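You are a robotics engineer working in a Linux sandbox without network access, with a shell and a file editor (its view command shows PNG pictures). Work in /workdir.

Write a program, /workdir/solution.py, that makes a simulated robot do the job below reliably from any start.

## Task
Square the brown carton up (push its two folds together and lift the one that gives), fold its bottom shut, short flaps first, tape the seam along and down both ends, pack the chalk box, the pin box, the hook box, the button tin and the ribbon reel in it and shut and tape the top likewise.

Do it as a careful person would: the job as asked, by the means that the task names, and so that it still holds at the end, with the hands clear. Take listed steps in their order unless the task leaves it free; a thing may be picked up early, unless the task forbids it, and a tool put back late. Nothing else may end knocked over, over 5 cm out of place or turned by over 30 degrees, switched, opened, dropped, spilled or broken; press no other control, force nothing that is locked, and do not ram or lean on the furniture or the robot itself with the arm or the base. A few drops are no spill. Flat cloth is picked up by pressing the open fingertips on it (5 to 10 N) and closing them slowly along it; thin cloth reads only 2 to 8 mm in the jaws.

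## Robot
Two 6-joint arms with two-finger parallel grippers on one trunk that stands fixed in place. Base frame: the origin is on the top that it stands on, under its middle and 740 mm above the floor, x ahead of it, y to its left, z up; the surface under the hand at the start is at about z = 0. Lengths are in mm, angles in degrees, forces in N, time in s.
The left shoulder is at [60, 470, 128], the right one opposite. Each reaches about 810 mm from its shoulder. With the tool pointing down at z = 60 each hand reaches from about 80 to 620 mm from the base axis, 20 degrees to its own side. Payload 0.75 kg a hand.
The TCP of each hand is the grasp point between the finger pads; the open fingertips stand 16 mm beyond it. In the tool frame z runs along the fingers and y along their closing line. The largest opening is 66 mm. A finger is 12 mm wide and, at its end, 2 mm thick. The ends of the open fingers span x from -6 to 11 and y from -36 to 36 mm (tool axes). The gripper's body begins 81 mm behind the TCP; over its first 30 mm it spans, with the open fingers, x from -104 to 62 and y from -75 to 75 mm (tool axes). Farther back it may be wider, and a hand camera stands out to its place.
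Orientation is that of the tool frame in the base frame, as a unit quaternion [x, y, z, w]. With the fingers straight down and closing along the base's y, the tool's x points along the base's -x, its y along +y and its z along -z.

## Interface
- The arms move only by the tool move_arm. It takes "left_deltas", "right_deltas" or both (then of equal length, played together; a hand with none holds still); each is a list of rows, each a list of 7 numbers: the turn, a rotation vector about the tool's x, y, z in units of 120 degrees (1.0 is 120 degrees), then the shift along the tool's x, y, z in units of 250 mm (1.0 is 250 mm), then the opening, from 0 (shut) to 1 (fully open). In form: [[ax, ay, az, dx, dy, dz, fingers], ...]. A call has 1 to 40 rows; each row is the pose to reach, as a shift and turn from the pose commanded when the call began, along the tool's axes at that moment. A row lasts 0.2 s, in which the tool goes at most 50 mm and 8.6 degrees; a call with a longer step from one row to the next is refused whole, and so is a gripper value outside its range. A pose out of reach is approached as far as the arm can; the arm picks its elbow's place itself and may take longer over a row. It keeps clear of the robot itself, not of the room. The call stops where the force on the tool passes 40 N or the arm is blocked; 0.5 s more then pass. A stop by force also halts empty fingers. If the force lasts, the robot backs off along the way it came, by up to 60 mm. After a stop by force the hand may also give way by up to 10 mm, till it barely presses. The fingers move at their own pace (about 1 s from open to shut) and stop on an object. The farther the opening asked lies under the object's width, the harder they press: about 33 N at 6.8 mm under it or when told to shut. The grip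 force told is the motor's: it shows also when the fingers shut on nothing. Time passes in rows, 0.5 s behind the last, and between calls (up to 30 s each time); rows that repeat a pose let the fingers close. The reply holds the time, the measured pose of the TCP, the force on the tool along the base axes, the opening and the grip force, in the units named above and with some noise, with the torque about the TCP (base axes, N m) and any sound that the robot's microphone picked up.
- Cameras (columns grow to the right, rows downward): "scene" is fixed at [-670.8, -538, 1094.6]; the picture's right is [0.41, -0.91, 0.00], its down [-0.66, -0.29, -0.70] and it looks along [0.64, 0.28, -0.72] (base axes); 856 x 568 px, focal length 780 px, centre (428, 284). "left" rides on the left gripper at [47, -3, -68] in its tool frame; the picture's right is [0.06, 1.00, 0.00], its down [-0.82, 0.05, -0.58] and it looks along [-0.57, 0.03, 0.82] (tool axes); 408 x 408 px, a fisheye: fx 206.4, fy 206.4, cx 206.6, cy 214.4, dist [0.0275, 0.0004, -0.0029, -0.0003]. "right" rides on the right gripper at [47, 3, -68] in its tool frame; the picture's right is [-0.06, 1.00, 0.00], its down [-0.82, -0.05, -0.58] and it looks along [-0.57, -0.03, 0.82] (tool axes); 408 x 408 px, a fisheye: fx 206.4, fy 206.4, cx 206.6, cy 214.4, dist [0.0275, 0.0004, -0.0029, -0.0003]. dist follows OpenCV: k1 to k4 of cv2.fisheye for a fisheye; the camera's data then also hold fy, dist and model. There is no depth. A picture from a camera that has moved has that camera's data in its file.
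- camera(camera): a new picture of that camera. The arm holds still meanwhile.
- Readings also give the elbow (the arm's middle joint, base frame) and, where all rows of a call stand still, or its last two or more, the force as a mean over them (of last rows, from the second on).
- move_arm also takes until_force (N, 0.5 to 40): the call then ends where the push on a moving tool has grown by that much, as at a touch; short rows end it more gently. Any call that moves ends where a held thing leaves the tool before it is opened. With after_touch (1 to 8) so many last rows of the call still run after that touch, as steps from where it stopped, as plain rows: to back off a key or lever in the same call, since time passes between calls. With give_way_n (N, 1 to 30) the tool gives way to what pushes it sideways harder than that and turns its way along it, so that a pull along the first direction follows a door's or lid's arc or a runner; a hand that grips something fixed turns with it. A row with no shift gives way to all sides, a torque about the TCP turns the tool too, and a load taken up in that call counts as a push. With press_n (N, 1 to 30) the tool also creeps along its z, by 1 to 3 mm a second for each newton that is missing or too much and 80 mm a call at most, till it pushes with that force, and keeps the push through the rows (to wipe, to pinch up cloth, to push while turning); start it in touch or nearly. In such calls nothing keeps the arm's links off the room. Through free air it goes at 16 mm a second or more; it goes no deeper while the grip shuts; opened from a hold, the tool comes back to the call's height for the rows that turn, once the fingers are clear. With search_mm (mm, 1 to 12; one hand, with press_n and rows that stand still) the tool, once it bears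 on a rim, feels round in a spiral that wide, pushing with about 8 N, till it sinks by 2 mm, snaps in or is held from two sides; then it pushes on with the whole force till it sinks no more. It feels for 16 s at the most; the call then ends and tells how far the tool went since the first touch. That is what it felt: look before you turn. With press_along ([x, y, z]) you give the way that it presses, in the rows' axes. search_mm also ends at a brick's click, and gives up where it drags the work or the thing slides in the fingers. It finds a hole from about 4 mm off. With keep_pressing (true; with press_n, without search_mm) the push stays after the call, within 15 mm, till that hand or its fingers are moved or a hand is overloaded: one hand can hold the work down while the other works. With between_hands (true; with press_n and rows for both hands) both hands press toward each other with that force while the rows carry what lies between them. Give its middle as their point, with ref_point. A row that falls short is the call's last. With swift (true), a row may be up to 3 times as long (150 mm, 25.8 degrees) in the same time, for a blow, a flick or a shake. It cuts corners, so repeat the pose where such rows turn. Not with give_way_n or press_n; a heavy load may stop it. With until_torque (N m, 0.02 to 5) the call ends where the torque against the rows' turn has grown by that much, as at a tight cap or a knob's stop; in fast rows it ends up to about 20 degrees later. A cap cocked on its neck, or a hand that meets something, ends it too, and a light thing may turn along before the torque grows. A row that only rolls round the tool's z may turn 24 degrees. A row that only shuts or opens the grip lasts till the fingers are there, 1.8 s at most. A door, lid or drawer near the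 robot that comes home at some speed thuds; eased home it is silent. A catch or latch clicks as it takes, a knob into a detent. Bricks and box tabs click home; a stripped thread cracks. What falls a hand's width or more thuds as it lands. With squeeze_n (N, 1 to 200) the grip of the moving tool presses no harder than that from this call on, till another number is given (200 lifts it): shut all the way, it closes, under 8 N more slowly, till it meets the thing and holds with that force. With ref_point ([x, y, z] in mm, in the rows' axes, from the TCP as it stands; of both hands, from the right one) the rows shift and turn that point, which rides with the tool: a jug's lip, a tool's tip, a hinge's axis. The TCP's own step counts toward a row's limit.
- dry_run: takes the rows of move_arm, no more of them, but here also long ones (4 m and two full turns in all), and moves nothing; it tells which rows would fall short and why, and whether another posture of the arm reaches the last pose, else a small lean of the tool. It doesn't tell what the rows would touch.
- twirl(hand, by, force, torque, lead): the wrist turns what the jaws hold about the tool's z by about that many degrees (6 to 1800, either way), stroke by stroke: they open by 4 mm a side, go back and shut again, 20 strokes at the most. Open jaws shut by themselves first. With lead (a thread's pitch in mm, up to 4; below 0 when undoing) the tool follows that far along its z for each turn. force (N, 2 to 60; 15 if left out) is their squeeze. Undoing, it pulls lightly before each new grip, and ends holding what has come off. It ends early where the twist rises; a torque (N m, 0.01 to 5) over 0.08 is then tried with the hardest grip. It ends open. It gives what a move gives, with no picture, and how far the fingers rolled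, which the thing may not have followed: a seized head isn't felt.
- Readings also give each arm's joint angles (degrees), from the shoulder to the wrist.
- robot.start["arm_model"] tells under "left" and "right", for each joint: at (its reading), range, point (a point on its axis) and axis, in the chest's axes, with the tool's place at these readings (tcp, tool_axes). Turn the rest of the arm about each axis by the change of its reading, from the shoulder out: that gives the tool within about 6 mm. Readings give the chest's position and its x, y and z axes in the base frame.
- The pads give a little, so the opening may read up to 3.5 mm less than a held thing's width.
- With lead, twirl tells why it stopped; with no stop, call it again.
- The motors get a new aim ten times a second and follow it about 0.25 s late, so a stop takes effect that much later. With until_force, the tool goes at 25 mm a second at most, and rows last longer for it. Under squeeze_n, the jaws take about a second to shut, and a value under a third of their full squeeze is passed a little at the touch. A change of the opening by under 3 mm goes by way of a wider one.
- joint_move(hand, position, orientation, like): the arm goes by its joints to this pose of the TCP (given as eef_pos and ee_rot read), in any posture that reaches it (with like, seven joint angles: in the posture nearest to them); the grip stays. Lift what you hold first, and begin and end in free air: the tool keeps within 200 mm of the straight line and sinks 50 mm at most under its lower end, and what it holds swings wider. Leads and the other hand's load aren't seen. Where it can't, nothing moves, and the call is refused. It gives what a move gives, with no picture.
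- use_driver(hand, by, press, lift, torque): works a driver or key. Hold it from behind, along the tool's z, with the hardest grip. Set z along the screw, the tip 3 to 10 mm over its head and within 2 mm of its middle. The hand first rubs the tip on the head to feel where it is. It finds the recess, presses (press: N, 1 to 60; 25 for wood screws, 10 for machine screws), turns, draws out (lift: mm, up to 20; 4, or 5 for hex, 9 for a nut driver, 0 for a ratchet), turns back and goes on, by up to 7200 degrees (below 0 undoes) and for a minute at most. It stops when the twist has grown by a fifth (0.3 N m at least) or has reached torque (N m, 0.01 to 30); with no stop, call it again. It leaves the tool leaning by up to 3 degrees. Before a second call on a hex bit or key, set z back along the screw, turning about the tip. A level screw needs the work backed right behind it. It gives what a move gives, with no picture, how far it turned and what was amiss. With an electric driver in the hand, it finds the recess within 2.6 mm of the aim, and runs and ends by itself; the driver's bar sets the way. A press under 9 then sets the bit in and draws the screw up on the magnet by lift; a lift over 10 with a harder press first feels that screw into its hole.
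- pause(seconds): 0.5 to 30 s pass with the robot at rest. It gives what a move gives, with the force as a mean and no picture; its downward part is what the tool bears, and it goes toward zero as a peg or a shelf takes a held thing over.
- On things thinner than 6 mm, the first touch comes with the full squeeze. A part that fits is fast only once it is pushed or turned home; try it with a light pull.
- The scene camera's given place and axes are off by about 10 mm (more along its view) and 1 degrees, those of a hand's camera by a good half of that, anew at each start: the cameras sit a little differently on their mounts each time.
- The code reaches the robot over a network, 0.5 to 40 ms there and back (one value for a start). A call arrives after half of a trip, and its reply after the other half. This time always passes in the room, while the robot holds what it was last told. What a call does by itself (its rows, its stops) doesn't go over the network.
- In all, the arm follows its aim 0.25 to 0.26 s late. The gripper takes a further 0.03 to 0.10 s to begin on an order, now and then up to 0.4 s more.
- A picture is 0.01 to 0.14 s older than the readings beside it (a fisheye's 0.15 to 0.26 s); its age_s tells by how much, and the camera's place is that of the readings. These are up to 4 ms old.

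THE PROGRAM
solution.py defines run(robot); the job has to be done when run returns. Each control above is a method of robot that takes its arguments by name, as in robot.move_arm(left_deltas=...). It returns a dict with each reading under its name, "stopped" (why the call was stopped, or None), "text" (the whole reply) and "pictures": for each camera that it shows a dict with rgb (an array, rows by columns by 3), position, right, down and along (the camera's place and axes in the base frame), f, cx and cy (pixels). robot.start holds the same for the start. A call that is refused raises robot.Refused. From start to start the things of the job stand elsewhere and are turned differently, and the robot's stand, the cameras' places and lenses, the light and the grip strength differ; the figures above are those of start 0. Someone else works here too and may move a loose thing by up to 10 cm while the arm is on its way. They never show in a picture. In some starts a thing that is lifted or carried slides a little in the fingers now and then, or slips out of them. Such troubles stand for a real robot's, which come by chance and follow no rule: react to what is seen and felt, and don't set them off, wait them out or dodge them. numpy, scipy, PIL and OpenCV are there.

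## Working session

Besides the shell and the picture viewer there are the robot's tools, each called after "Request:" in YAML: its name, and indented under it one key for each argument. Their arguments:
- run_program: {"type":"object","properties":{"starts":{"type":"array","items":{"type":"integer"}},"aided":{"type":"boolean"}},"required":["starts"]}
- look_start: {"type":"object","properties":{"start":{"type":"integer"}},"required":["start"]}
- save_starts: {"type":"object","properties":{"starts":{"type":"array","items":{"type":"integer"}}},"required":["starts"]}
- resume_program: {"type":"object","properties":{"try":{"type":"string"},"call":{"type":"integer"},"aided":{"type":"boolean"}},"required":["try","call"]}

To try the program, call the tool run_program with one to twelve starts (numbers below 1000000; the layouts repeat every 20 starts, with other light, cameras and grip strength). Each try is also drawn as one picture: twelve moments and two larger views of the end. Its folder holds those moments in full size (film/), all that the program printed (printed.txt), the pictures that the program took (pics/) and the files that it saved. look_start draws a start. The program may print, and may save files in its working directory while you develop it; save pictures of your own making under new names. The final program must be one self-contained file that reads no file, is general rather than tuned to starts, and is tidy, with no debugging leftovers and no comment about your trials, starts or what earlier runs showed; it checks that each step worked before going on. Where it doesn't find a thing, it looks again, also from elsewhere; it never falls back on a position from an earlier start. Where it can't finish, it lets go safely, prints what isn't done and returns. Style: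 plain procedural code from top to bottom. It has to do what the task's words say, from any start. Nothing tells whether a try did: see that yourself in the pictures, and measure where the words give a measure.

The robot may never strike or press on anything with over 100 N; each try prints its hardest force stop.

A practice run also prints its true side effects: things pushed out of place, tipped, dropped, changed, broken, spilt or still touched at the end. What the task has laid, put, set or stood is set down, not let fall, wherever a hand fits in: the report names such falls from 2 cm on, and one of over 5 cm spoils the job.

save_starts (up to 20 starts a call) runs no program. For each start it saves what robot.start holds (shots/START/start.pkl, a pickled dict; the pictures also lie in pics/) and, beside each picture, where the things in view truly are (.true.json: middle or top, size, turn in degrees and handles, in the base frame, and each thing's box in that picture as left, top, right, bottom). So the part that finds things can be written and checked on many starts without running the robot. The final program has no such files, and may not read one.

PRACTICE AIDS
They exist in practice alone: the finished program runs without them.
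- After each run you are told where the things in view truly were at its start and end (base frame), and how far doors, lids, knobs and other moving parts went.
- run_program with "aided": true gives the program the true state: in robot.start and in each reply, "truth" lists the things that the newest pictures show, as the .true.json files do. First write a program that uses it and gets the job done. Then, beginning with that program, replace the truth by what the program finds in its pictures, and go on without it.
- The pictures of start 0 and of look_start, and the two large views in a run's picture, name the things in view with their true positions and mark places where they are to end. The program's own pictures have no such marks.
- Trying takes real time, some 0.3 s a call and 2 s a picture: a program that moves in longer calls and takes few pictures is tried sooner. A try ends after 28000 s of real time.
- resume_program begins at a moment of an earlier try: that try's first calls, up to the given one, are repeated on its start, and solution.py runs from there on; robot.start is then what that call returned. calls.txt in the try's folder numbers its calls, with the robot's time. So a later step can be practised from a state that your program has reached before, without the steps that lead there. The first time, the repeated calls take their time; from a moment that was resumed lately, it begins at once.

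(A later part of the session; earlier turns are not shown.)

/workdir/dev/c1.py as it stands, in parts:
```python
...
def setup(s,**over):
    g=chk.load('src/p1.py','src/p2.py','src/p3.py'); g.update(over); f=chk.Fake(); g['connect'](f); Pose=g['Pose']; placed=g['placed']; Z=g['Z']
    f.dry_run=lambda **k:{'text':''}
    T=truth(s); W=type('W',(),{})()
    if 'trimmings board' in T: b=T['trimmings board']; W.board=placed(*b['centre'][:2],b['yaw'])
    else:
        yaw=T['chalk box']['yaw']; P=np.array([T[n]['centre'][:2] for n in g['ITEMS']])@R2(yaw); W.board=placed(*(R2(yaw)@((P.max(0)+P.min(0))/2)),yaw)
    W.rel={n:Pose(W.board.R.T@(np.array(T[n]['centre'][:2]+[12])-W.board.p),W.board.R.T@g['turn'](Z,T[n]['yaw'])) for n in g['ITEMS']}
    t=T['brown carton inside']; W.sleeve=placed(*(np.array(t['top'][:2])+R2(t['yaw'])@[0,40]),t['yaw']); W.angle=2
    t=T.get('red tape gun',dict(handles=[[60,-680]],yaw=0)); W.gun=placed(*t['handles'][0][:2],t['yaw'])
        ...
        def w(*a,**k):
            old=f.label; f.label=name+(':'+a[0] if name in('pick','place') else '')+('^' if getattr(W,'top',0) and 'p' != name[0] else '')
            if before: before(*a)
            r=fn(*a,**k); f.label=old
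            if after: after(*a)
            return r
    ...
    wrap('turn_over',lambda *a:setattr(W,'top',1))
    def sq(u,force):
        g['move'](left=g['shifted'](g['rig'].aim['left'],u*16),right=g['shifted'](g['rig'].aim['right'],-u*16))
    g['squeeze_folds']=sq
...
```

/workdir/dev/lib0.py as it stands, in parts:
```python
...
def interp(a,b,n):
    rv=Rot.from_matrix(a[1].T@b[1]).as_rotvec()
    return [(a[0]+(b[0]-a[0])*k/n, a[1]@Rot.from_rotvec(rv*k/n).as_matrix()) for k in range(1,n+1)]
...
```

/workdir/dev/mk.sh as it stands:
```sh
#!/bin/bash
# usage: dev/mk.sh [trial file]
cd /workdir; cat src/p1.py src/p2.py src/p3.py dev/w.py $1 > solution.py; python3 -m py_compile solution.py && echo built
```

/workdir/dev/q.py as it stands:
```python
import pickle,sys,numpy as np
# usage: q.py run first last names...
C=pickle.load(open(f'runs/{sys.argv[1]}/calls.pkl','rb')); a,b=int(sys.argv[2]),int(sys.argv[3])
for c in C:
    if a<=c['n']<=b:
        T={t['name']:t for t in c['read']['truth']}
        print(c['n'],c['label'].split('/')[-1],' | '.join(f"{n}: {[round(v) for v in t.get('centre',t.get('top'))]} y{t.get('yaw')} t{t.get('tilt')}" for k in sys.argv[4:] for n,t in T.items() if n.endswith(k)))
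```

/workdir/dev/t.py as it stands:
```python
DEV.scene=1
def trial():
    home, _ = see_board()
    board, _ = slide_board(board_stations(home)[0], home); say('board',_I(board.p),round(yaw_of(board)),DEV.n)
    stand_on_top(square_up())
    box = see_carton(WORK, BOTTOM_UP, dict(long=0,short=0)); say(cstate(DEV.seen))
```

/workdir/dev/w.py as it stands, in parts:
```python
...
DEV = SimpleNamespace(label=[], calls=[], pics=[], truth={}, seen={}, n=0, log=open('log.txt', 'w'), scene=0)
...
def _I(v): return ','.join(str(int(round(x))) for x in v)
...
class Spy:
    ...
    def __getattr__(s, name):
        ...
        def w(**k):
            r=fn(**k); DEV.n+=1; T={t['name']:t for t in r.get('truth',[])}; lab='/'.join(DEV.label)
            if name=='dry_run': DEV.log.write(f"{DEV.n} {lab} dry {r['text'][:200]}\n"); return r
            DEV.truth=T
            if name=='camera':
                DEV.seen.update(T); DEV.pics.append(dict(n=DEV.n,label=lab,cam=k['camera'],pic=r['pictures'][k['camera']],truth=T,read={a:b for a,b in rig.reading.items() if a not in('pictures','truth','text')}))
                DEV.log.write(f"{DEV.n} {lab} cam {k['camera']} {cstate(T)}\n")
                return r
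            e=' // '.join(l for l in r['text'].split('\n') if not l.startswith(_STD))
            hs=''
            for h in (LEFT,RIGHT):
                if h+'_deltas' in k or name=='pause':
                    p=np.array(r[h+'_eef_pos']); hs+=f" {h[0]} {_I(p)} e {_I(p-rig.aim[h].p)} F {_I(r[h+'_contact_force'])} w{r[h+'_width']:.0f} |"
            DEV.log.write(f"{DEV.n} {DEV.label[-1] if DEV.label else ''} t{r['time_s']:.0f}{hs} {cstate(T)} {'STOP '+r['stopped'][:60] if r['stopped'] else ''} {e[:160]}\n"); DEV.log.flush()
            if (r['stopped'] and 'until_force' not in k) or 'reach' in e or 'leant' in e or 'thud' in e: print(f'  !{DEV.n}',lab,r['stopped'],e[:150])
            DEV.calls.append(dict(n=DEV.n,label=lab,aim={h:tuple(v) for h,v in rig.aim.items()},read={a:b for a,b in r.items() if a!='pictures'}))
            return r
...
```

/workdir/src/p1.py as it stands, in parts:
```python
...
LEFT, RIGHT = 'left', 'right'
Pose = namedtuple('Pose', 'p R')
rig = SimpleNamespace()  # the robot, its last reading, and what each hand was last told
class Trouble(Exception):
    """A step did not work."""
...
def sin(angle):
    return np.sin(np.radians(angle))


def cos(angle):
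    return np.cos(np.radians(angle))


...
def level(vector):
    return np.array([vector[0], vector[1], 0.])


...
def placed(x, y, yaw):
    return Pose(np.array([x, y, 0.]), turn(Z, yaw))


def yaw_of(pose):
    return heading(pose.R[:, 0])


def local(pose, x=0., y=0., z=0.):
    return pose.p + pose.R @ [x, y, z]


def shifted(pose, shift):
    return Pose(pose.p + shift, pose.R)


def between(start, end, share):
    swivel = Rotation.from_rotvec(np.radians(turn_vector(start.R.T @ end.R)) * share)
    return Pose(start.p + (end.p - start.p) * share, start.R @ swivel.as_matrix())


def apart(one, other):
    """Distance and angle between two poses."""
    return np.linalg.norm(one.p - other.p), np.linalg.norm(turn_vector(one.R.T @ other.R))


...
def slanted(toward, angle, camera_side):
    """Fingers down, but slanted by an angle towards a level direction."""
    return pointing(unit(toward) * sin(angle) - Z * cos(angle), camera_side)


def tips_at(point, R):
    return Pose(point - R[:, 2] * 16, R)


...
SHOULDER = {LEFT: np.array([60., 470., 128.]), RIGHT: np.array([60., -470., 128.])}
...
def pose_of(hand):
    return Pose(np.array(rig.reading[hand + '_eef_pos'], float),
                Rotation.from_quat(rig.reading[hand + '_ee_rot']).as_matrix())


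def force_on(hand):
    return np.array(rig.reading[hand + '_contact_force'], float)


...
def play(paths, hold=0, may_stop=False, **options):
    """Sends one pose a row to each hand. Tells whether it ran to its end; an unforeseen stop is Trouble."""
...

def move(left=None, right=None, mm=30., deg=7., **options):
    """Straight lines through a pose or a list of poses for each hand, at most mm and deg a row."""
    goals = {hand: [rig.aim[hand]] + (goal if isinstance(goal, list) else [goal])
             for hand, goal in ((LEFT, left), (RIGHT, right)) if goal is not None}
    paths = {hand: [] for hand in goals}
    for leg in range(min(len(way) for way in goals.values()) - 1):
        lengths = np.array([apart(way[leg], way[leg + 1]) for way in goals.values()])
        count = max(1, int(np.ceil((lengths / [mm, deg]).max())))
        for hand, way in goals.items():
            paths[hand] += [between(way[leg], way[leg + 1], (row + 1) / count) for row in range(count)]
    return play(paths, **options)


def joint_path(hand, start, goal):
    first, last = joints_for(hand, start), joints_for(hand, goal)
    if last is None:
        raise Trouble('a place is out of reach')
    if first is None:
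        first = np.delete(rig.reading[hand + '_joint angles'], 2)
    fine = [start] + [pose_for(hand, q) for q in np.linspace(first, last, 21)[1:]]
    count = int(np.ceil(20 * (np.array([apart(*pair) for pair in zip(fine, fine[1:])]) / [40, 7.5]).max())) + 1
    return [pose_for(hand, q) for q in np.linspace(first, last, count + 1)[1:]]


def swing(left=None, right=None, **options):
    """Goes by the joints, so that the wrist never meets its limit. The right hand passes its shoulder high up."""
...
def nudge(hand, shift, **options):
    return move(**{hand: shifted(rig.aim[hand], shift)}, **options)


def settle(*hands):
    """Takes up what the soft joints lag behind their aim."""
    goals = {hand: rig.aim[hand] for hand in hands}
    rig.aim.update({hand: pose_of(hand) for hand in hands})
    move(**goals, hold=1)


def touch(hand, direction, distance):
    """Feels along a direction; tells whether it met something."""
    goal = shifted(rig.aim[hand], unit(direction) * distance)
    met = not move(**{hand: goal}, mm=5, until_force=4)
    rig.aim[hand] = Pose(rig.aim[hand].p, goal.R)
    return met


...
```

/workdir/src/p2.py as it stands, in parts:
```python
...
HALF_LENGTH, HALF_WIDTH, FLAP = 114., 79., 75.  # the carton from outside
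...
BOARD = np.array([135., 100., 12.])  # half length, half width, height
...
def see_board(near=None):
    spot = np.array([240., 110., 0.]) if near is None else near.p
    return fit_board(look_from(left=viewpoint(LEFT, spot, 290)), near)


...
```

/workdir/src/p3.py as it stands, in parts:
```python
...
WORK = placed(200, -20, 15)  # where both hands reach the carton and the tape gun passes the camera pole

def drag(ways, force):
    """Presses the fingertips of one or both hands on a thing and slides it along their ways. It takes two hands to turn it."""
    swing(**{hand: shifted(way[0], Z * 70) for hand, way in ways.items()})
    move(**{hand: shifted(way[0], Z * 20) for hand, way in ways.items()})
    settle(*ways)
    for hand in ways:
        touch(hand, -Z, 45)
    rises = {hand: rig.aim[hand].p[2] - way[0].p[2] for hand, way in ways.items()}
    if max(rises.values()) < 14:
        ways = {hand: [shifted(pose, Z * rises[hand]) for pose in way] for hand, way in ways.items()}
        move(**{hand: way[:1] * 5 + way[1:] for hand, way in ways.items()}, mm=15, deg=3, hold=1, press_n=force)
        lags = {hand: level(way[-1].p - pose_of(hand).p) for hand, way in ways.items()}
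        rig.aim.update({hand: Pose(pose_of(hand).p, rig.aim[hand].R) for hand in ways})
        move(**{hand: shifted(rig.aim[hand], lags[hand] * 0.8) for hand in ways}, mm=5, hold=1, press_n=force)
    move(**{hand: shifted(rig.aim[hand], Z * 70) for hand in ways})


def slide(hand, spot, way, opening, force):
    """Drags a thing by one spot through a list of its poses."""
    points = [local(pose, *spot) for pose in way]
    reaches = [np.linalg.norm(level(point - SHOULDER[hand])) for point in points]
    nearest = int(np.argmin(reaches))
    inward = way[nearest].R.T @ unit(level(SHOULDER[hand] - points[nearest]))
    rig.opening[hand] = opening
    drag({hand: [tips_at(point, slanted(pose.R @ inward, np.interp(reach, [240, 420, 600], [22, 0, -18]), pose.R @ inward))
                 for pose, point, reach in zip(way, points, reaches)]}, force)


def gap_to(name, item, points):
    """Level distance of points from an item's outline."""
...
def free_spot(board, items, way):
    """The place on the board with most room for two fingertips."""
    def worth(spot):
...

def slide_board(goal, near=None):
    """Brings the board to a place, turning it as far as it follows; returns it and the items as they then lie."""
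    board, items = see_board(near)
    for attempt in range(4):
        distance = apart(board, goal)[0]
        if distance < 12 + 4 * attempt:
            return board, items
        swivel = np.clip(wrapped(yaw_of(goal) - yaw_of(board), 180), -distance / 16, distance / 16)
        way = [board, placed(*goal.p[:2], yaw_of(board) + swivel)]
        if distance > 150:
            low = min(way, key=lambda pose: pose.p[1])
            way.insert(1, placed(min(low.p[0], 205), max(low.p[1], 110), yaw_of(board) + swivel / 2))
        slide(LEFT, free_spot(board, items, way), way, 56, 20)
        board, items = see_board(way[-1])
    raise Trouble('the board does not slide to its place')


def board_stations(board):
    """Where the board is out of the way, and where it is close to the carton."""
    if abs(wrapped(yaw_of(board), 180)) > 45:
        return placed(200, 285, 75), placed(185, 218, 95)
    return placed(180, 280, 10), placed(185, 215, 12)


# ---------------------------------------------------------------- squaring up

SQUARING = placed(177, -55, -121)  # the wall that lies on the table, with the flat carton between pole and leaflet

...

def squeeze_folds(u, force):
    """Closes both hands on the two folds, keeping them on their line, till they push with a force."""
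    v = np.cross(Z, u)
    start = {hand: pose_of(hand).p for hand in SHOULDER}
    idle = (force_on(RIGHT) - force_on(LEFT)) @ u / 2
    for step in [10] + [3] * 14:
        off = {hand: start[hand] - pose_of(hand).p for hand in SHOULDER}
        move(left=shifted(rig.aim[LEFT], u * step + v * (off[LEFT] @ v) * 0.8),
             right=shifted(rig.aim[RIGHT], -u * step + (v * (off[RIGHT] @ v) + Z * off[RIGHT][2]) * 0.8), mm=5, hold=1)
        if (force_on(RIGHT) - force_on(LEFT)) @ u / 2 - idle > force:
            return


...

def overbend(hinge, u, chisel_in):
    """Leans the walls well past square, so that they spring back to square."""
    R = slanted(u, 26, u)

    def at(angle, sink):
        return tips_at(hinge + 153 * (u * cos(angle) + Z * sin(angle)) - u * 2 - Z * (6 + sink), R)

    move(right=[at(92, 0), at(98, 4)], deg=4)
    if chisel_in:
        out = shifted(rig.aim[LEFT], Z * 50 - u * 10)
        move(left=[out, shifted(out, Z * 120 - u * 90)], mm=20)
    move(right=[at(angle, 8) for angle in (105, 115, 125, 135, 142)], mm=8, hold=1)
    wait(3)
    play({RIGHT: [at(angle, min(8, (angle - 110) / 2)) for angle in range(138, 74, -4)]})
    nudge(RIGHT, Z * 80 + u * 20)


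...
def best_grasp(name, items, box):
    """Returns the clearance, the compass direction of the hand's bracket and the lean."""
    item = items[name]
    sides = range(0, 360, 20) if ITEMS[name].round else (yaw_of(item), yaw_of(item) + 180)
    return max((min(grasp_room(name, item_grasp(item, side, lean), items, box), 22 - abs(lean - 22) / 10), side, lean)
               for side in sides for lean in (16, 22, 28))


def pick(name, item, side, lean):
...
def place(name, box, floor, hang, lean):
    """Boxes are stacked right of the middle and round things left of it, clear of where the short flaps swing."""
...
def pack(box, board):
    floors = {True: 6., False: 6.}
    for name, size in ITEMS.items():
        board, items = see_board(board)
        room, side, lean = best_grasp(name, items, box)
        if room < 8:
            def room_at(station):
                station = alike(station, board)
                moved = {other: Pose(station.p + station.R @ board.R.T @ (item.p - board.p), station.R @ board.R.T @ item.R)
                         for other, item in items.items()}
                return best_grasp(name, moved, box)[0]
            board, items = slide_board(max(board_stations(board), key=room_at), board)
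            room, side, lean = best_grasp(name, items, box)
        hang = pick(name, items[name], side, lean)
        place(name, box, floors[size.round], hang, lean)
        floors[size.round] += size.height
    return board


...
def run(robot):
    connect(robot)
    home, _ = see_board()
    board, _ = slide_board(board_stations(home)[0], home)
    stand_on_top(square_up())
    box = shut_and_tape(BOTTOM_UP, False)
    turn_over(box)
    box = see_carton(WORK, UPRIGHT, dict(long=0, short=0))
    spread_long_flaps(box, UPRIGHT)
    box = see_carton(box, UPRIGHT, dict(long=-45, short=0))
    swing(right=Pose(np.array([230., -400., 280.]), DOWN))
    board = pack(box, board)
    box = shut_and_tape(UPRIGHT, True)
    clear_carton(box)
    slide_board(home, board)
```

Request:
run_program:
  starts: [7,0]
  aided: true

```text
start 7: the program ran to its end; ended at 74 s after 51 calls; force stops 1, the hardest at 40 N; side effects: pk goods was pushed out of place; carton right is still touched; carton left is still touched; picture: runs/046_start7/film.png
truly, at the start (base frame, mm): brown carton middle [68.0, -226.0, 2.0], turned -111.0 degrees; chalk box middle [256.0, 164.0, 26.0], turned -105.0 degrees; brown carton inside top [31.0, -212.0, 79.0], turned -111.0 degrees; pin box middle [125.0, 6.0, 23.0], turned -98.0 degrees; hook box middle [144.0, 104.0, 25.0], turned -102.0 degrees; button tin middle [220.0, -18.0, 26.0], turned -101.0 degrees; ribbon reel middle [240.0, 72.0, 26.0], turned -111.0 degrees; carton leaflet middle [402.0, -312.0, 133.0], turned -85.0 degrees; trimmings board middle [191.0, 83.0, 6.0], turned -101.0 degrees; brown carton left top flap middle [156.0, -221.0, 8.0], turned to 0.0 degrees (shut 90.0, open 0.0); brown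 carton left wall middle [81.0, -193.0, 8.0], turned to 2.0 degrees (shut 90.0, open 0.0); brown carton front top flap middle [147.0, -255.0, 2.0], turned to 0.0 degrees (shut 90.0, open 0.0); green t-shirt middle [583.0, 54.0, 29.0]; brown carton left bottom flap middle [6.0, -165.0, 8.0], turned to 0.0 degrees (shut 90.0, open 0.0); brown carton back top flap middle [94.0, -395.0, 11.0], turned to 0.0 degrees (shut 90.0, open 0.0); brown carton front bottom flap middle [-10.0, -196.0, 2.0], turned to 0.0 degrees (shut 90.0, open 0.0)
truly, at the end (base frame, mm): brown carton middle [184.0, -64.0, 9.0], turned -119.0 degrees; chalk box middle [275.0, 363.0, 26.0], turned -106.0 degrees; brown carton inside top [148.0, -42.0, 84.0], turned -119.0 degrees; pin box middle [140.0, 208.0, 23.0], turned -99.0 degrees; hook box middle [161.0, 306.0, 25.0], turned -103.0 degrees; button tin middle [235.0, 181.0, 26.0], turned -102.0 degrees; ribbon reel middle [256.0, 271.0, 26.0], turned -112.0 degrees; brown carton left wall middle [209.0, -16.0, 60.0], turned to 40.3 degrees (shut 90.0, open 0.0); brown carton right wall middle [100.0, -210.0, 61.0], turned to 40.3 degrees (shut 90.0, open 0.0); brown carton right top flap middle [170.0, -249.0, 64.0], turned to 0.0 degrees (shut 90.0, open 0.0); brown carton left top flap middle [279.0, -55.0, 63.0], turned to 0.1 degrees (shut 90.0, open 0.0); brown carton left bottom flap middle [139.0, 24.0, 57.0], turned to 0.0 degrees (shut 90.0, open 0.0); brown carton back wall middle [125.0, -161.0, 112.0], turned to 139.7 degrees (shut 90.0, open 0.0); brown carton right bottom flap middle [31.0, -170.0, 58.0], turned to -0.0 degrees (shut 90.0, open 0.0); brown carton back top flap middle [199.0, -202.0, 115.0], turned to 0.4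 degrees (shut 90.0, open 0.0); brown carton front bottom flap middle [111.0, -24.0, 6.0], turned to 0.1 degrees (shut 90.0, open 0.0)
truly, parts that move: brown carton left top flap turns from 90 (shut) to 0 (open) degrees: 0 at the start, 0 to 0.1 on the way, 0.1 at the end; brown carton left wall turns from 90 (shut) to 0 (open) degrees: 2 at the start, 2 to 40.3 on the way, 40.3 at the end; brown carton front top flap turns from 90 (shut) to 0 (open) degrees: 0 at the start, -0.1 to 0.2 on the way, 0.2 at the end; brown carton left bottom flap turns from 90 (shut) to 0 (open) degrees: 0 at the start, 0 to 0 on the way, 0 at the end; brown carton back top flap turns from 90 (shut) to 0 (open) degrees: 0 at the start, 0 to 0.5 on the way, 0.4 at the end; brown carton front bottom flap turns from 90 (shut) to 0 (open) degrees: 0 at the start, 0 to 0.1 on the way, 0.1 at the end; brown carton back wall turns from 90 (shut) to 0 (open) degrees: 178 at the start, 139.7 to 178 on the way, 139.7 at the end; brown carton back bottom flap turns from 90 (shut) to 0 (open) degrees: 0 at the start, 0 to 0 on the way, 0 at the end
board 208,284,0 -102 13
  !51 open_sleeve stopped in row 3 (left hand): the force on the tool passed its limit at 40 N (the readings are from after the stop); the commanded pose is now the measured one 
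 File "solution.py", line 499, in square_up
    hinge = open_sleeve(sleeve, angle, force)
  File "solution.py", line 974, in w
    try: r=fn(*a,**k)
           ~~^^^^^^^^
  File "solution.py", line 470, in open_sleeve
    move(left=shifted(touching[LEFT], load[LEFT] * share + along),
    ~~~~^^^^^^^^^^^^^^^^^^^^^^^^^^^^^^^^^^^^^^^^^^^^^^^^^^^^^^^^^^
         right=shifted(touching[RIGHT], load[RIGHT] * share + along + arc), mm=8, hold=1)
         ^^^^^^^^^^^^^^^^^^^^^^^^^^^^^^^^^^^^^^^^^^^^^^^^^^^^^^^^^^^^^^^^^^^^^^^^^^^^^^^^
  File "solution.py", line 202, in move
    return play(paths, **options)
  File "solution.py", line 188, in play
    raise Trouble('the arm was stopped: ' + stopped)
<run_path>.Trouble: the arm was stopped: stopped in row 3 (left hand): the force on the tool passed its limit at 40 N (the readings are from after the stop); the commanded pose is now the measured one

start 0: the program ran to its end; ended at 103 s after 63 calls; force stops 1, the hardest at 44 N; side effects: pk goods was pushed out of place; picture: runs/046_start0/film.png
truly, at the start (base frame, mm): chalk box middle [176.0, -107.0, 26.0], turned 96.0 degrees; brown carton inside top [117.0, -301.0, 79.0], turned -89.0 degrees; pin box middle [241.0, 87.0, 23.0], turned 104.0 degrees; hook box middle [258.0, -11.0, 25.0], turned 100.0 degrees; button tin middle [143.0, 76.0, 26.0], turned 100.0 degrees; ribbon reel middle [157.0, -15.0, 26.0], turned 90.0 degrees; brown carton back top flap middle [244.0, -448.0, 11.0], turned to 0.0 degrees (shut 90.0, open 0.0); brown carton back wall middle [160.0, -450.0, 11.0], turned to 178.0 degrees (shut 90.0, open 0.0); carton leaflet middle [502.0, -362.0, 133.0], turned -103.0 degrees; purple shorts middle [465.0, 284.0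, 22.0]; brown carton front top flap middle [240.0, -298.0, 2.0], turned to 0.0 degrees (shut 90.0, open 0.0); red tape gun middle [179.0, -627.0, 29.0], turned 2.0 degrees; brown carton left top flap middle [236.0, -263.0, 8.0], turned to 0.0 degrees (shut 90.0, open 0.0); brown carton back bottom flap middle [76.0, -452.0, 11.0], turned to 0.0 degrees (shut 90.0, open 0.0); brown carton left wall middle [156.0, -265.0, 8.0], turned to 2.0 degrees (shut 90.0, open 0.0); brown carton front bottom flap middle [73.0, -302.0, 2.0], turned to 0.0 degrees (shut 90.0, open 0.0)
truly, at the end (base frame, mm): chalk box middle [180.0, 170.0, 26.0], turned 107.0 degrees; brown carton inside top [143.0, -38.0, 79.0], turned -118.0 degrees; pin box middle [207.0, 373.0, 23.0], turned 115.0 degrees; hook box middle [243.0, 280.0, 25.0], turned 111.0 degrees; button tin middle [113.0, 344.0, 26.0], turned 111.0 degrees; ribbon reel middle [145.0, 257.0, 26.0], turned 101.0 degrees; brown carton right wall middle [92.0, -221.0, 4.0], turned to 2.0 degrees (shut 90.0, open 0.0); brown carton left wall middle [194.0, -26.0, 8.0], turned to 2.0 degrees (shut 90.0, open 0.0); brown carton left top flap middle [265.0, -63.0, 8.0], turned to -0.0 degrees (shut 90.0, open 0.0); brown carton right bottom flap middle [21.0, -184.0, 4.0], turned to 0.0 degrees (shut 90.0, open 0.0); brown carton right top flap middle [163.0, -258.0, 4.0], turned to -0.0 degrees (shut 90.0, open 0.0); brown carton back wall middle [109.0, -190.0, 11.0], turned to 178.0 degrees (shut 90.0, open 0.0); brown carton left bottom flap middle [123.0, 11.0, 8.0], turned to 0.0 degrees (shut 90.0, open 0.0); brown carton front top flap middle [252.0, -96.0, 2.0], turned to 0.2 degrees (shut 90.0, open 0.0); brown carton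 back bottom flap middle [34.0, -151.0, 11.0], turned to 0.0 degrees (shut 90.0, open 0.0); brown carton back top flap middle [183.0, -228.0, 11.0], turned to 0.5 degrees (shut 90.0, open 0.0)
truly, parts that move: brown carton back top flap turns from 90 (shut) to 0 (open) degrees: 0 at the start, 0 to 0.5 on the way, 0.5 at the end; brown carton back wall turns from 90 (shut) to 0 (open) degrees: 178 at the start, 178 to 178 on the way, 178 at the end; brown carton front top flap turns from 90 (shut) to 0 (open) degrees: 0 at the start, 0 to 0.2 on the way, 0.2 at the end; brown carton left top flap turns from 90 (shut) to 0 (open) degrees: 0 at the start, 0 to 0 on the way, -0 at the end; brown carton back bottom flap turns from 90 (shut) to 0 (open) degrees: 0 at the start, 0 to 0 on the way, 0 at the end; brown carton left wall turns from 90 (shut) to 0 (open) degrees: 2 at the start, 2 to 2 on the way, 2 at the end; brown carton front bottom flap turns from 90 (shut) to 0 (open) degrees: 0 at the start, 0 to 0.1 on the way, 0.1 at the end; brown carton left bottom flap turns from 90 (shut) to 0 (open) degrees: 0 at the start, 0 to 0 on the way, 0 at the end
board 192,274,0 111 22
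  !60 open_sleeve stopped in row 6 (right hand): the force on the tool changed by as much as was asked; the commanded pose now lies on the row's line, as far along as the tool got right hand out of reach, approached as far as the arm can: row 6 (row 6: the arm would meet the robot's body; short by 8.0 mm and 0.0 degrees)
  !63 open_sleeve/squeeze_folds stopped in row 2 (right hand): the force on the tool passed its limit at 44 N (the readings are from after the stop); the commanded pose is now the measured one 
^^^^^^^^^^^^^^^^
  File "solution.py", line 974, in w
    try: r=fn(*a,**k)
           ~~^^^^^^^^
  File "solution.py", line 441, in squeeze_folds
    move(left=shifted(rig.aim[LEFT], u * step + v * (off[LEFT] @ v) * 0.8),
    ~~~~^^^^^^^^^^^^^^^^^^^^^^^^^^^^^^^^^^^^^^^^^^^^^^^^^^^^^^^^^^^^^^^^^^^
         right=shifted(rig.aim[RIGHT], -u * step + (v * (off[RIGHT] @ v) + Z * off[RIGHT][2]) * 0.8), mm=5, hold=1)
         ^^^^^^^^^^^^^^^^^^^^^^^^^^^^^^^^^^^^^^^^^^^^^^^^^^^^^^^^^^^^^^^^^^^^^^^^^^^^^^^^^^^^^^^^^^^^^^^^^^^^^^^^^^
  File "solution.py", line 202, in move
    return play(paths, **options)
  File "solution.py", line 188, in play
    raise Trouble('the arm was stopped: ' + stopped)
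<run_path>.Trouble: the arm was stopped: stopped in row 2 (right hand): the force on the tool passed its limit at 44 N (the readings are from after the stop); the commanded pose is now the measured one
```

```bash
cd /workdir; cat > dev/l.sh <<'E'
#!/bin/bash
# l.sh run first last [width]
awk -v a=$2 -v b=$3 '($1>=a && $1<=b) || ($1==">>" && p){print} {if($1!=">>")p=($1>=a&&$1<=b)}' runs/$1/log.txt | sed 's/STOP stopped in row.*hand): the force on the tool/STOP/; s/ yaw / y/; s/\.0 / /g' | grep -v ' cam ' | cut -c1-${4:-170}
E
chmod +x dev/l.sh; dev/l.sh 046_start7 16 51; dev/l.sh 046_start0 40 63;  python3 dev/q.py 046_start0 8 22 board | awk '{print $1,$5,$6,$8}' | tr '\n' ';'
```

```text
16 drag t26 l 106,-121,82 e -3,15,-10 F -1,4,0 w0 | r 103,-307,100 e 2,1,1 F 1,1,1 w0 | in 31,-212,79 y-111 lW=2  
17 drag t26 l 107,-125,38 e -2,11,-4 F 0,-1,1 w0 | r 104,-306,51 e 2,2,2 F 0,-1,1 w0 | in 31,-212,79 y-111 lW=2  
18 drag t28 l 108,-133,38 e -1,3,-5 F -1,5,1 w0 | r 102,-309,48 e 1,-1,-1 F 0,1,1 w0 | in 31,-212,79 y-111 lW=2  
19 drag t29 l 108,-137,19 e 0,-1,22 F -1,-1,2 w0 | in 31,-212,79 y-111 lW=2 STOP changed  
20 drag t31 r 102,-307,29 e 1,0,25 F 0,-1,7 w0 | in 31,-211,79 y-110 lW=2 STOP changed 
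21 drag t36 l 208,-17,22 e -24,-44,3 F -3,-9,22 w0 | r 198,-146,30 e 3,-5,1 F -1,-8,11 w0 | in 127,-76,78 y-117 lW=2  
22 drag t38 l 218,10,22 e -9,-8,0 F -4,-16,22 w0 | r 196,-135,30 e 1,7,0 F 1,-1,13 w0 | in 129,-61,78 y-119 lW=2  
23 drag t40 l 238,47,49 e 11,29,-43 F -1,0,-2 w0 | r 192,-140,83 e -4,2,-16 F 1,0,-1 w0 | in 149,-32,79 y-119 lW=2  
24 bring_sleeve t41 l 242,172,137 e 15,24,-35 F 2,-2,0 w0 | in 149,-32,79 y-119 lW=2  
25 see_sleeve t44 r 143,-99,286 e -3,7,-16 F -1,0,-1 w66 | in 149,-32,79 y-119 lW=2  
27 open_sleeve t48 l 261,97,80 e 11,29,-32 F -2,3,1 w0 | r 42,-293,108 e -4,7,-8 F -1,2,0 w0 | in 149,-32,79 y-119 lW=2  
28 open_sleeve t49 l 264,93,12 e 14,25,-20 F -6,13,21 w0 | r 43,-293,31 e -3,6,-5 F 0,-1,0 w0 | in 149,-32,79 y-119 lW=2  
29 open_sleeve t50 l 246,71,16 e -4,3,-16 F -1,1,-1 w0 | r 47,-300,33 e 0,0,-3 F 0,2,0 w0 | in 149,-32,79 y-119 lW=2  
30 open_sleeve t51 l 247,69,11 e -3,1,19 F 0,-1,2 w0 | in 149,-32,79 y-119 lW=2 STOP changed  
31 open_sleeve t53 r 46,-299,18 e 0,1,22 F 0,-3,8 w0 | in 149,-32,79 y-119 lW=2 STOP changed 
32 open_sleeve t54 l 247,69,11 e -3,1,4 F -2,4,4 w0 | r 47,-299,20 e 0,1,0 F 0,2,-1 w0 | in 149,-32,79 y-119 lW=2  
33 squeeze_folds t55 l 249,65,11 e 3,5,4 F -2,8,9 w0 | r 50,-294,18 e -1,-3,-1 F 0,-2,0 w0 | in 149,-32,79 y-119 lW=2  
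34 squeeze_folds t56 l 249,64,11 e 7,5,4 F -1,9,10 w0 | r 52,-292,19 e 0,-4,-2 F 0,-1,0 w0 | in 149,-32,79 y-119 lW=2  
35 squeeze_folds t57 l 248,61,11 e 10,4,4 F 2,6,8 w0 | r 52,-288,20 e 0,-3,-1 F 0,-2,-1 w0 | in 149,-32,79 y-119 lW=2  
36 squeeze_folds t58 l 248,60,11 e 14,4,4 F 3,7,9 w0 | r 54,-287,20 e 0,-4,-1 F -1,-2,1 w0 | in 149,-32,79 y-119 lW=2  
37 squeeze_folds t59 l 247,60,11 e 19,5,4 F 5,4,7 w0 | r 56,-284,19 e 0,-4,-2 F 0,-2,0 w0 | in 150,-31,79 y-119 lW=2  
38 squeeze_folds t60 l 245,59,11 e 21,5,4 F 5,-1,0 w0 | r 56,-282,20 e -1,-5,-2 F 0,-2,1 w0 | in 151,-29,79 y-119 lW=2  
39 squeeze_folds t61 l 242,58,11 e 22,5,4 F 5,7,7 w0 | r 57,-280,19 e -2,-6,-2 F -2,-5,0 w0 | in 149,-29,80 y-119 lW=2  
40 squeeze_folds t62 l 242,58,11 e 24,8,4 F 6,8,10 w0 | r 57,-280,18 e -3,-8,-4 F -3,-12,5 w0 | in 149,-30,81 y-119 lW=2  
41 squeeze_folds t63 l 242,58,11 e 26,10,4 F 6,12,11 w0 | r 58,-280,18 e -4,-10,-5 F -5,-12,2 w0 | in 149,-30,81 y-119 lW=2  
42 squeeze_folds t64 l 242,58,11 e 28,12,4 F 5,17,12 w0 | r 58,-280,18 e -5,-13,-6 F -7,-16,5 w0 | in 149,-30,81 y-119 lW=2  
43 squeeze_folds t65 l 242,58,11 e 30,14,4 F 3,18,13 w0 | r 59,-280,18 e -5,-16,-7 F -8,-16,0 w0 | in 150,-30,81 y-119 lW=2  
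44 squeeze_folds t66 l 242,58,11 e 32,17,4 F 3,23,16 w0 | r 59,-280,18 e -6,-19,-8 F -8,-21,1 w0 | in 150,-30,81 y-119 lW=2  
45 open_sleeve t66 l 242,58,11 e 32,17,4 F 2,24,15 w0 | r 59,-280,23 e -6,-20,-11 F -7,-16,-3 w0 | in 150,-30,81 y-119 lW=4  
46 open_sleeve t67 l 242,58,11 e 32,17,4 F 3,24,15 w0 | r 59,-279,30 e -6,-20,-12 F -8,-16,-2 w0 | in 150,-30,81 y-119 lW=6  
47 open_sleeve t69 l 242,58,11 e 29,15,3 F 4,21,12 w0 | r 59,-278,41 e -7,-18,-11 F -8,-16,-1 w0 | in 150,-30,81 y-119 lW=11  
48 open_sleeve t70 l 242,58,11 e 20,10,2 F 3,13,6 w0 | r 61,-274,60 e -6,-14,-10 F -7,-12,0 w0 | in 150,-30,81 y-119 lW=18  
49 open_sleeve t71 l 243,59,11 e 10,6,1 F 1,6,1 w0 | r 65,-265,83 e -5,-8,-7 F -4,-7,0 w0 | in 150,-28,81 y-119 lW=28  
50 open_sleeve t73 l 244,48,11 e 21,15,1 F 1,16,9 w0 | r 68,-262,116 e -2,-4,-5 F -1,-3,-1 w0 | in 151,-35,86 y-119 lW=35  
51 open_sleeve t74 l 242,40,11 e 35,34,1 F 2,0,2 w0 | r 68,-262,124 e -2,-4,-21 F -2,-3,3 w0 | in 148,-42,84 y-119 lW=40 STOP passed i 
>>  File "solution.py", line 499, in square_up
40 drag t68 l 222,11,20 e -5,-7,0 F -4,-15,23 w0 | r 197,-136,27 e 1,6,0 F 1,0,10 w0 | in 140,-71,78 y-115 lW=2  
41 drag t69 l 244,48,47 e 17,30,-43 F 0,1,-2 w0 | r 192,-139,83 e -4,3,-14 F 0,0,-2 w0 | in 143,-63,79 y-116 lW=2  
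42 bring_sleeve t71 l 247,175,134 e 19,27,-36 F 2,-2,0 w0 | in 143,-63,79 y-116 lW=2  
43 see_sleeve t74 r 144,-99,288 e -2,8,-14 F 0,1,-2 w66 | in 143,-63,79 y-116 lW=2  
45 drag t76 l 245,38,59 e 18,32,-34 F -1,3,1 w0 | r 201,-159,90 e -4,6,-9 F 1,3,0 w0 | in 143,-63,79 y-116 lW=2  
46 drag t77 l 249,31,15 e 22,25,-27 F 0,-1,1 w0 | r 201,-158,48 e -4,7,-1 F 1,0,1 w0 | in 143,-63,79 y-116 lW=2  
47 drag t78 l 222,10,26 e -5,4,-16 F 0,0,-3 w0 | r 204,-164,44 e -1,0,-5 F 1,2,0 w0 | in 143,-63,79 y-116 lW=2  
48 drag t80 l 225,4,20 e -2,-2,23 F 0,0,2 w0 | in 143,-64,79 y-116 lW=2 STOP changed  
49 drag t82 r 204,-162,28 e 0,2,24 F 1,2,4 w0 | in 143,-64,79 y-116 lW=2 STOP changed 
50 drag t84 l 228,12,20 e -4,-15,0 F 1,-2,11 w0 | r 202,-150,28 e 7,-9,0 F 2,-8,9 w0 | in 145,-52,79 y-117 lW=2  
51 drag t85 l 227,18,20 e -4,-6,0 F 0,-2,14 w0 | r 199,-142,27 e 2,0,0 F 0,-9,13 w0 | in 143,-44,78 y-118 lW=2  
52 drag t86 l 227,33,64 e -4,9,-27 F 0,0,-2 w0 | r 189,-138,85 e -8,4,-13 F 0,0,-2 w0 | in 143,-38,79 y-118 lW=2  
53 bring_sleeve t88 l 231,157,153 e 0,3,-17 F 2,-3,0 w0 | in 143,-38,79 y-118 lW=2  
54 see_sleeve t91 r 141,-96,288 e -5,11,-14 F 0,0,-2 w66 | in 143,-38,79 y-118 lW=2  
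56 open_sleeve t94 l 240,75,96 e -3,11,-15 F -2,3,1 w0 | r 38,-299,114 e -7,9,-2 F 0,2,1 w0 | in 143,-38,79 y-118 lW=2  
57 open_sleeve t95 l 242,68,21 e 0,5,-11 F 0,0,0 w0 | r 38,-300,38 e -7,8,2 F 1,2,1 w0 | in 143,-38,79 y-118 lW=2  
58 open_sleeve t96 l 240,68,21 e -2,5,-11 F -1,1,-1 w0 | r 45,-307,33 e 0,0,-3 F -1,3,0 w0 | in 143,-38,79 y-118 lW=2  
59 open_sleeve t98 l 242,64,9 e -1,0,17 F 1,-2,3 w0 | in 143,-38,79 y-118 lW=2 STOP changed  
60 open_sleeve t100 r 45,-304,16 e 0,3,20 F 0,-7,15 w0 | in 143,-38,79 y-118 lW=2 STOP changed right hand out of reach, approached as far as the arm can: row 6 (row 6: th
61 open_sleeve t101 l 242,64,9 e -1,0,4 F -1,2,3 w0 | r 45,-304,16 e 0,3,-2 F -1,2,2 w0 | in 143,-38,79 y-118 lW=2  
62 squeeze_folds t102 l 242,60,9 e 5,5,4 F -1,6,7 w0 | r 45,-304,16 e -5,-5,-2 F -8,-17,29 w0 | in 143,-38,79 y-118 lW=2  
63 squeeze_folds t103 l 242,59,9 e 8,5,4 F 0,0,1 w0 | r 44,-303,16 e -7,-7,-3 F -1,0,-1 w0 | in 143,-38,79 y-118 lW=2 STOP passed  
>> ^^^^^^^^^^^^^^^^
8 [207, -8, y100.0;9 [182, 227, y105.0;10 [174, 251, y107.0;11 [172, 256, y107.0;12 [172, 256, y107.0;14 [172, 256, y107.0;15 [172, 256, y107.0;16 [172, 256, y107.0;17 [172, 256, y107.0;18 [188, 265, y110.0;19 [192, 271, y111.0;20 [192, 274, y111.0;21 [192, 274, y111.0;
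```

```bash
cd /workdir
python3 - <<'E'
s=open('src/p1.py').read()
a=s.index('def move('); b=s.index('def joint_path')
s=s[:a]+'''def in_steps(ways, mm, deg):
    """Divides the hands' ways, each a list of poses, into common steps of at most mm and deg."""
    paths = {hand: [] for hand in ways}
    for leg in range(min(len(way) for way in ways.values()) - 1):
        lengths = np.array([apart(way[leg], way[leg + 1]) for way in ways.values()])
        count = max(1, int(np.ceil((lengths / [mm, deg]).max())))
        for hand, way in ways.items():
            paths[hand] += [between(way[leg], way[leg + 1], (row + 1) / count) for row in range(count)]
    return paths


def move(left=None, right=None, mm=30., deg=7., **options):
    """Straight lines through a pose or a list of poses for each hand."""
    ways = {hand: [rig.aim[hand]] + (goal if isinstance(goal, list) else [goal])
            for hand, goal in ((LEFT, left), (RIGHT, right)) if goal is not None}
    return play(in_steps(ways, mm, deg), **options)


'''+s[b:]
open('src/p1.py','w').write(s)

s=open('src/p3.py').read()
a=s.index('def drag('); b=s.index('def slide(')
s=s[:a]+'''def drag(ways, force):
    """Presses the fingertips of one or both hands on a thing and slides it along their ways. It takes two hands to turn it."""
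    swing(**{hand: shifted(way[0], Z * 70) for hand, way in ways.items()})
    move(**{hand: shifted(way[0], Z * 20) for hand, way in ways.items()})
    settle(*ways)
    for hand in ways:
        touch(hand, -Z, 45)
    give = {hand: Z * (rig.aim[hand].p[2] - way[0].p[2]) for hand, way in ways.items()}
    if max(offset[2] for offset in give.values()) < 14:
        paths = {hand: ways[hand][:1] * 3 + path + path[-1:] * 2 for hand, path in in_steps(ways, 30, 6).items()}
        for step in range(1, min(len(path) for path in paths.values())):
            for hand, path in paths.items():
                softness = min(1.2, (np.linalg.norm(level(path[step].p - SHOULDER[hand])) / 420) ** 2)
                give[hand] = (give[hand] + 0.7 * level(path[step - 1].p - pose_of(hand).p) * (step > 2)
                              - Z * softness * np.clip(force - force_on(hand)[2], -10, 10))
            move(**{hand: shifted(path[step], give[hand]) for hand, path in paths.items()}, mm=15, deg=3)
    move(**{hand: [Pose(pose_of(hand).p + Z * rise, rig.aim[hand].R) for rise in (5, 70)] for hand in ways})


'''+s[b:]
a=s.index('def slide_board('); b=s.index('# ---------------------------------------------------------------- squaring up')
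s=s[:a]+'''def carried(items, board, place):
    """Where the items come to lie when the board is moved."""
    R = place.R @ board.R.T
    return {name: Pose(place.p + R @ (item.p - board.p), R @ item.R) for name, item in items.items()}


def outline(pose, first, last, half_width):
    corners = [local(pose, x, y * half_width) for x, y in ((first, -1), (last, -1), (last, 1), (first, 1), (first, -1))]
    return np.vstack([np.linspace(*side, 12) for side in zip(corners, corners[1:])])


def board_room(board, items, taken):
    """The board's least clearance from the points taken, the pole, the left arm's base and the back of the table."""
    beyond = np.abs((np.vstack([taken, [[48, 0, 0], [34, 34, 0], [0, 48, 0]]]) - board.p) @ board.R)[:, :2] - BOARD[:2]
    edge = outline(board, -BOARD[0], BOARD[0], BOARD[1])
    room = [beyond.max(axis=1).min(), (np.interp(edge[:, 1], [190, 260], [375, 320]) - edge[:, 0]).min()]
    return min(room + [gap_to(name, item, SHOULDER[LEFT]) - 95 for name, item in items.items()])


def slide_board(worth, enough, near=None):
    """Slides the board to where it is worth most, till it is worth enough; returns it and the items as they then lie."""
    board, items = see_board(near)
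    for attempt in range(5):
        places = [placed(x, y, yaw_of(board)) for x in range(110, 341, 10) for y in range(-80, 341, 10)]
        goal = max(places, key=lambda place: worth(place, carried(items, board, place)) - 0.02 * apart(place, board)[0])
        if worth(board, items) > min(enough, worth(goal, carried(items, board, goal)) - 4 - 3 * attempt):
            return board, items
        way = [board, goal]
        if apart(board, goal)[0] > 150:
            low = min(way, key=lambda pose: pose.p[1])
            way.insert(1, placed(min(low.p[0], 215), max(low.p[1], 110), yaw_of(board)))
        slide(LEFT, free_spot(board, items, way), way, 56, 16)
        board, items = see_board(goal)
    raise Trouble('the board does not slide to its place')


def clear_board(board):
    """Makes room for squaring the carton up."""
    taken = np.vstack([outline(SQUARING, -115, 260, 122), outline(WORK, -HALF_LENGTH, HALF_LENGTH, HALF_WIDTH + 30)])
    return slide_board(lambda place, items: min(25, board_room(place, items, taken)), 8, board)[0]


def return_board(home, board):
    slide_board(lambda place, items: -apart(place, home)[0], -15, board)


'''+s[b:]
s=s.replace("SQUARING = placed(177, -55, -121)","SQUARING = placed(183, -45, -121)")
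a=s.index('def squeeze_folds('); b=s.index('def overbend')
s=s[:a]+'''def squeeze_folds(u, start, force):
    """The right hand pushes the carton against the left one, keeping its height and line, till it bears with a force."""
    idle = force_on(RIGHT) @ u
    for _ in range(16):
        off = start.p - pose_of(RIGHT).p
        push = force_on(RIGHT) @ u - idle
        if push > force:
            return
        nudge(RIGHT, -u * (6 if push < 4 else 3) + (off - u * (off @ u)) * 0.8, mm=5)


def open_sleeve(sleeve, angle, force):
    """Pushes the two folds together and lifts the right one till the walls stand square. Returns the right hinge."""
    u, v = sleeve.R[:, 0], sleeve.R[:, 1]
    flat = angle < 8
    left = tips_at(local(sleeve, -126, -12), slanted(u, 42, -v))
    right = tips_at(local(sleeve, 132 + 151 * cos(angle), -12, 0 if flat else 151 * sin(angle) - 6), slanted(-u, 4, u))
    rig.opening.update(left=0, right=0)
    swing(left=shifted(left, Z * 100), right=shifted(right, Z * 100))
    move(left=shifted(left, Z * 25), right=shifted(right, Z * 25))
    settle(LEFT, RIGHT)
    touch(LEFT, -Z, 45)
    left = Pose(left.p + Z * (pose_of(LEFT).p[2] - 4 - left.p[2]), left.R)
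    if flat:
        touch(RIGHT, -Z, 45)
        right = Pose(right.p + Z * (pose_of(RIGHT).p[2] + 3 - right.p[2]), right.R)
    move(left=left, right=right, hold=1)
    settle(RIGHT)
    squeeze_folds(u, right, force if flat else 4)
    touching = Pose(pose_of(RIGHT).p, right.R)
    load = rig.aim[RIGHT].p - touching.p
    for now in [step for step in (5, 8, 12, 20, 30, 45, 60, 75, 90) if step > angle]:
        share = np.clip(1.3 - now / 30, 0.25, 1) if flat else 1
        arc = 150 * (u * (cos(now) - cos(angle)) + Z * (sin(now) - sin(angle)))
        move(right=shifted(touching, load * share + arc), mm=8, hold=1)
    move(left=[shifted(left, Z * 14), shifted(left, Z * 14 + u * 135)],
         right=[rig.aim[RIGHT], shifted(rig.aim[RIGHT], u * 135)], mm=12, hold=1)
    return level(pose_of(RIGHT).p) - u * 10


'''+s[b:]
s=s.replace('''    board, _ = slide_board(board_stations(home)[0], home)
''','''    board = clear_board(home)
''').replace("    slide_board(home, board)","    return_board(home, board)")
a=s.index("        board, items = see_board(board)\n        room, side"); b=s.index("        hang = pick(")
s=s[:a]+'''        def worth(place, items):
            room = min(25, board_room(place, items, taken))
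            return room if room < 3 else min(room + 10, best_grasp(name, items, box)[0])

        board, items = slide_board(worth, 8, board)
        _, side, lean = best_grasp(name, items, box)
'''+s[b:]
s=s.replace('''    floors = {True: 6., False: 6.}
''','''    floors = {True: 6., False: 6.}
    taken = outline(box, -HALF_LENGTH, HALF_LENGTH, HALF_WIDTH + 10)
''')
open('src/p3.py','w').write(s)
s=open('dev/c1.py').read()
s=s.replace("def sq(u,force):","def sq(u,st,force):").replace("left=g['shifted'](g['rig'].aim['left'],u*16),right=g['shifted'](g['rig'].aim['right'],-u*16)","right=g['shifted'](g['rig'].aim['right'],-u*32)")
s=s.replace("g['connect'](f);","f.force={'left':[0,0,14],'right':[0,0,12]}; g['connect'](f);")
open('dev/c1.py','w').write(s)
s=open('dev/t.py').read().replace("board, _ = slide_board(board_stations(home)[0], home)","board = clear_board(home)")
open('dev/t.py','w').write(s)
s=open('dev/w.py').read()
s=s.replace("""            DEV.log.write(f"{DEV.n} {DEV.label[-1]""","""            if 'slide_board' in lab and 'trimmings board' in T: hs+=f" B {_I(T['trimmings board']['centre'][:2])} {T['trimmings board']['yaw']:.0f}"
            DEV.log.write(f"{DEV.n} {DEV.label[-1]""")
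open('dev/w.py','w').write(s)
E
time python3 dev/c1.py 0; dev/mk.sh dev/t.py
```

```text
see_board 
drag leaf 7 l#9[262, -61, 15]; hh 15 l#45[147, -93, 32]
see_sleeve 
 
open_sleeve 
overbend 
stand_on_top q6 7 r#83[-47, -141, 221]; pole 3 r#88[27, -100, 173]
see_carton 
fold_short_flaps hh 20 l#97[275, -24, 148]
fold_long_flaps 
hold_long_flaps 
see_gun 
take_gun 
tape_seam reach 3 r#125[304, 8, 365]; hh 10 l#127[116, -40, 193]
put_gun 
turn_over wall 13 l#159[173, 101, 199]; leaf -3 r#156[235, -103, 190]
see_carton^ 
spread_long_flaps^ hh 12 l#162[215, 29, 198]
see_board^ 
pick:chalk box wall 3 l#170[200, 180, 129]
place:chalk box wall 2 l#178[215, 182, 157]
drag^ 
pick:button tin 
place:button tin reach 11 l#218[189, 0, 86]
pick:hook box 
place:hook box 
pick:ribbon reel 
place:ribbon reel 
pick:pin box 
place:pin box 
fold_short_flaps^ hh 20 l#283[275, -24, 75]
fold_long_flaps^ 
hold_long_flaps^ pole 18 l#296[116, -40, 95]
see_gun^ 
take_gun^ 
tape_seam^ pole 1 r#324[-1, -74, 225]; leaf 11 r#311[352, 21, 235]; hh 10 l#313[116, -40, 120]
clear_carton^ 
363 744.7 3
built
real	0m34.868s
user	0m32.164s
sys	0m0.297s
```

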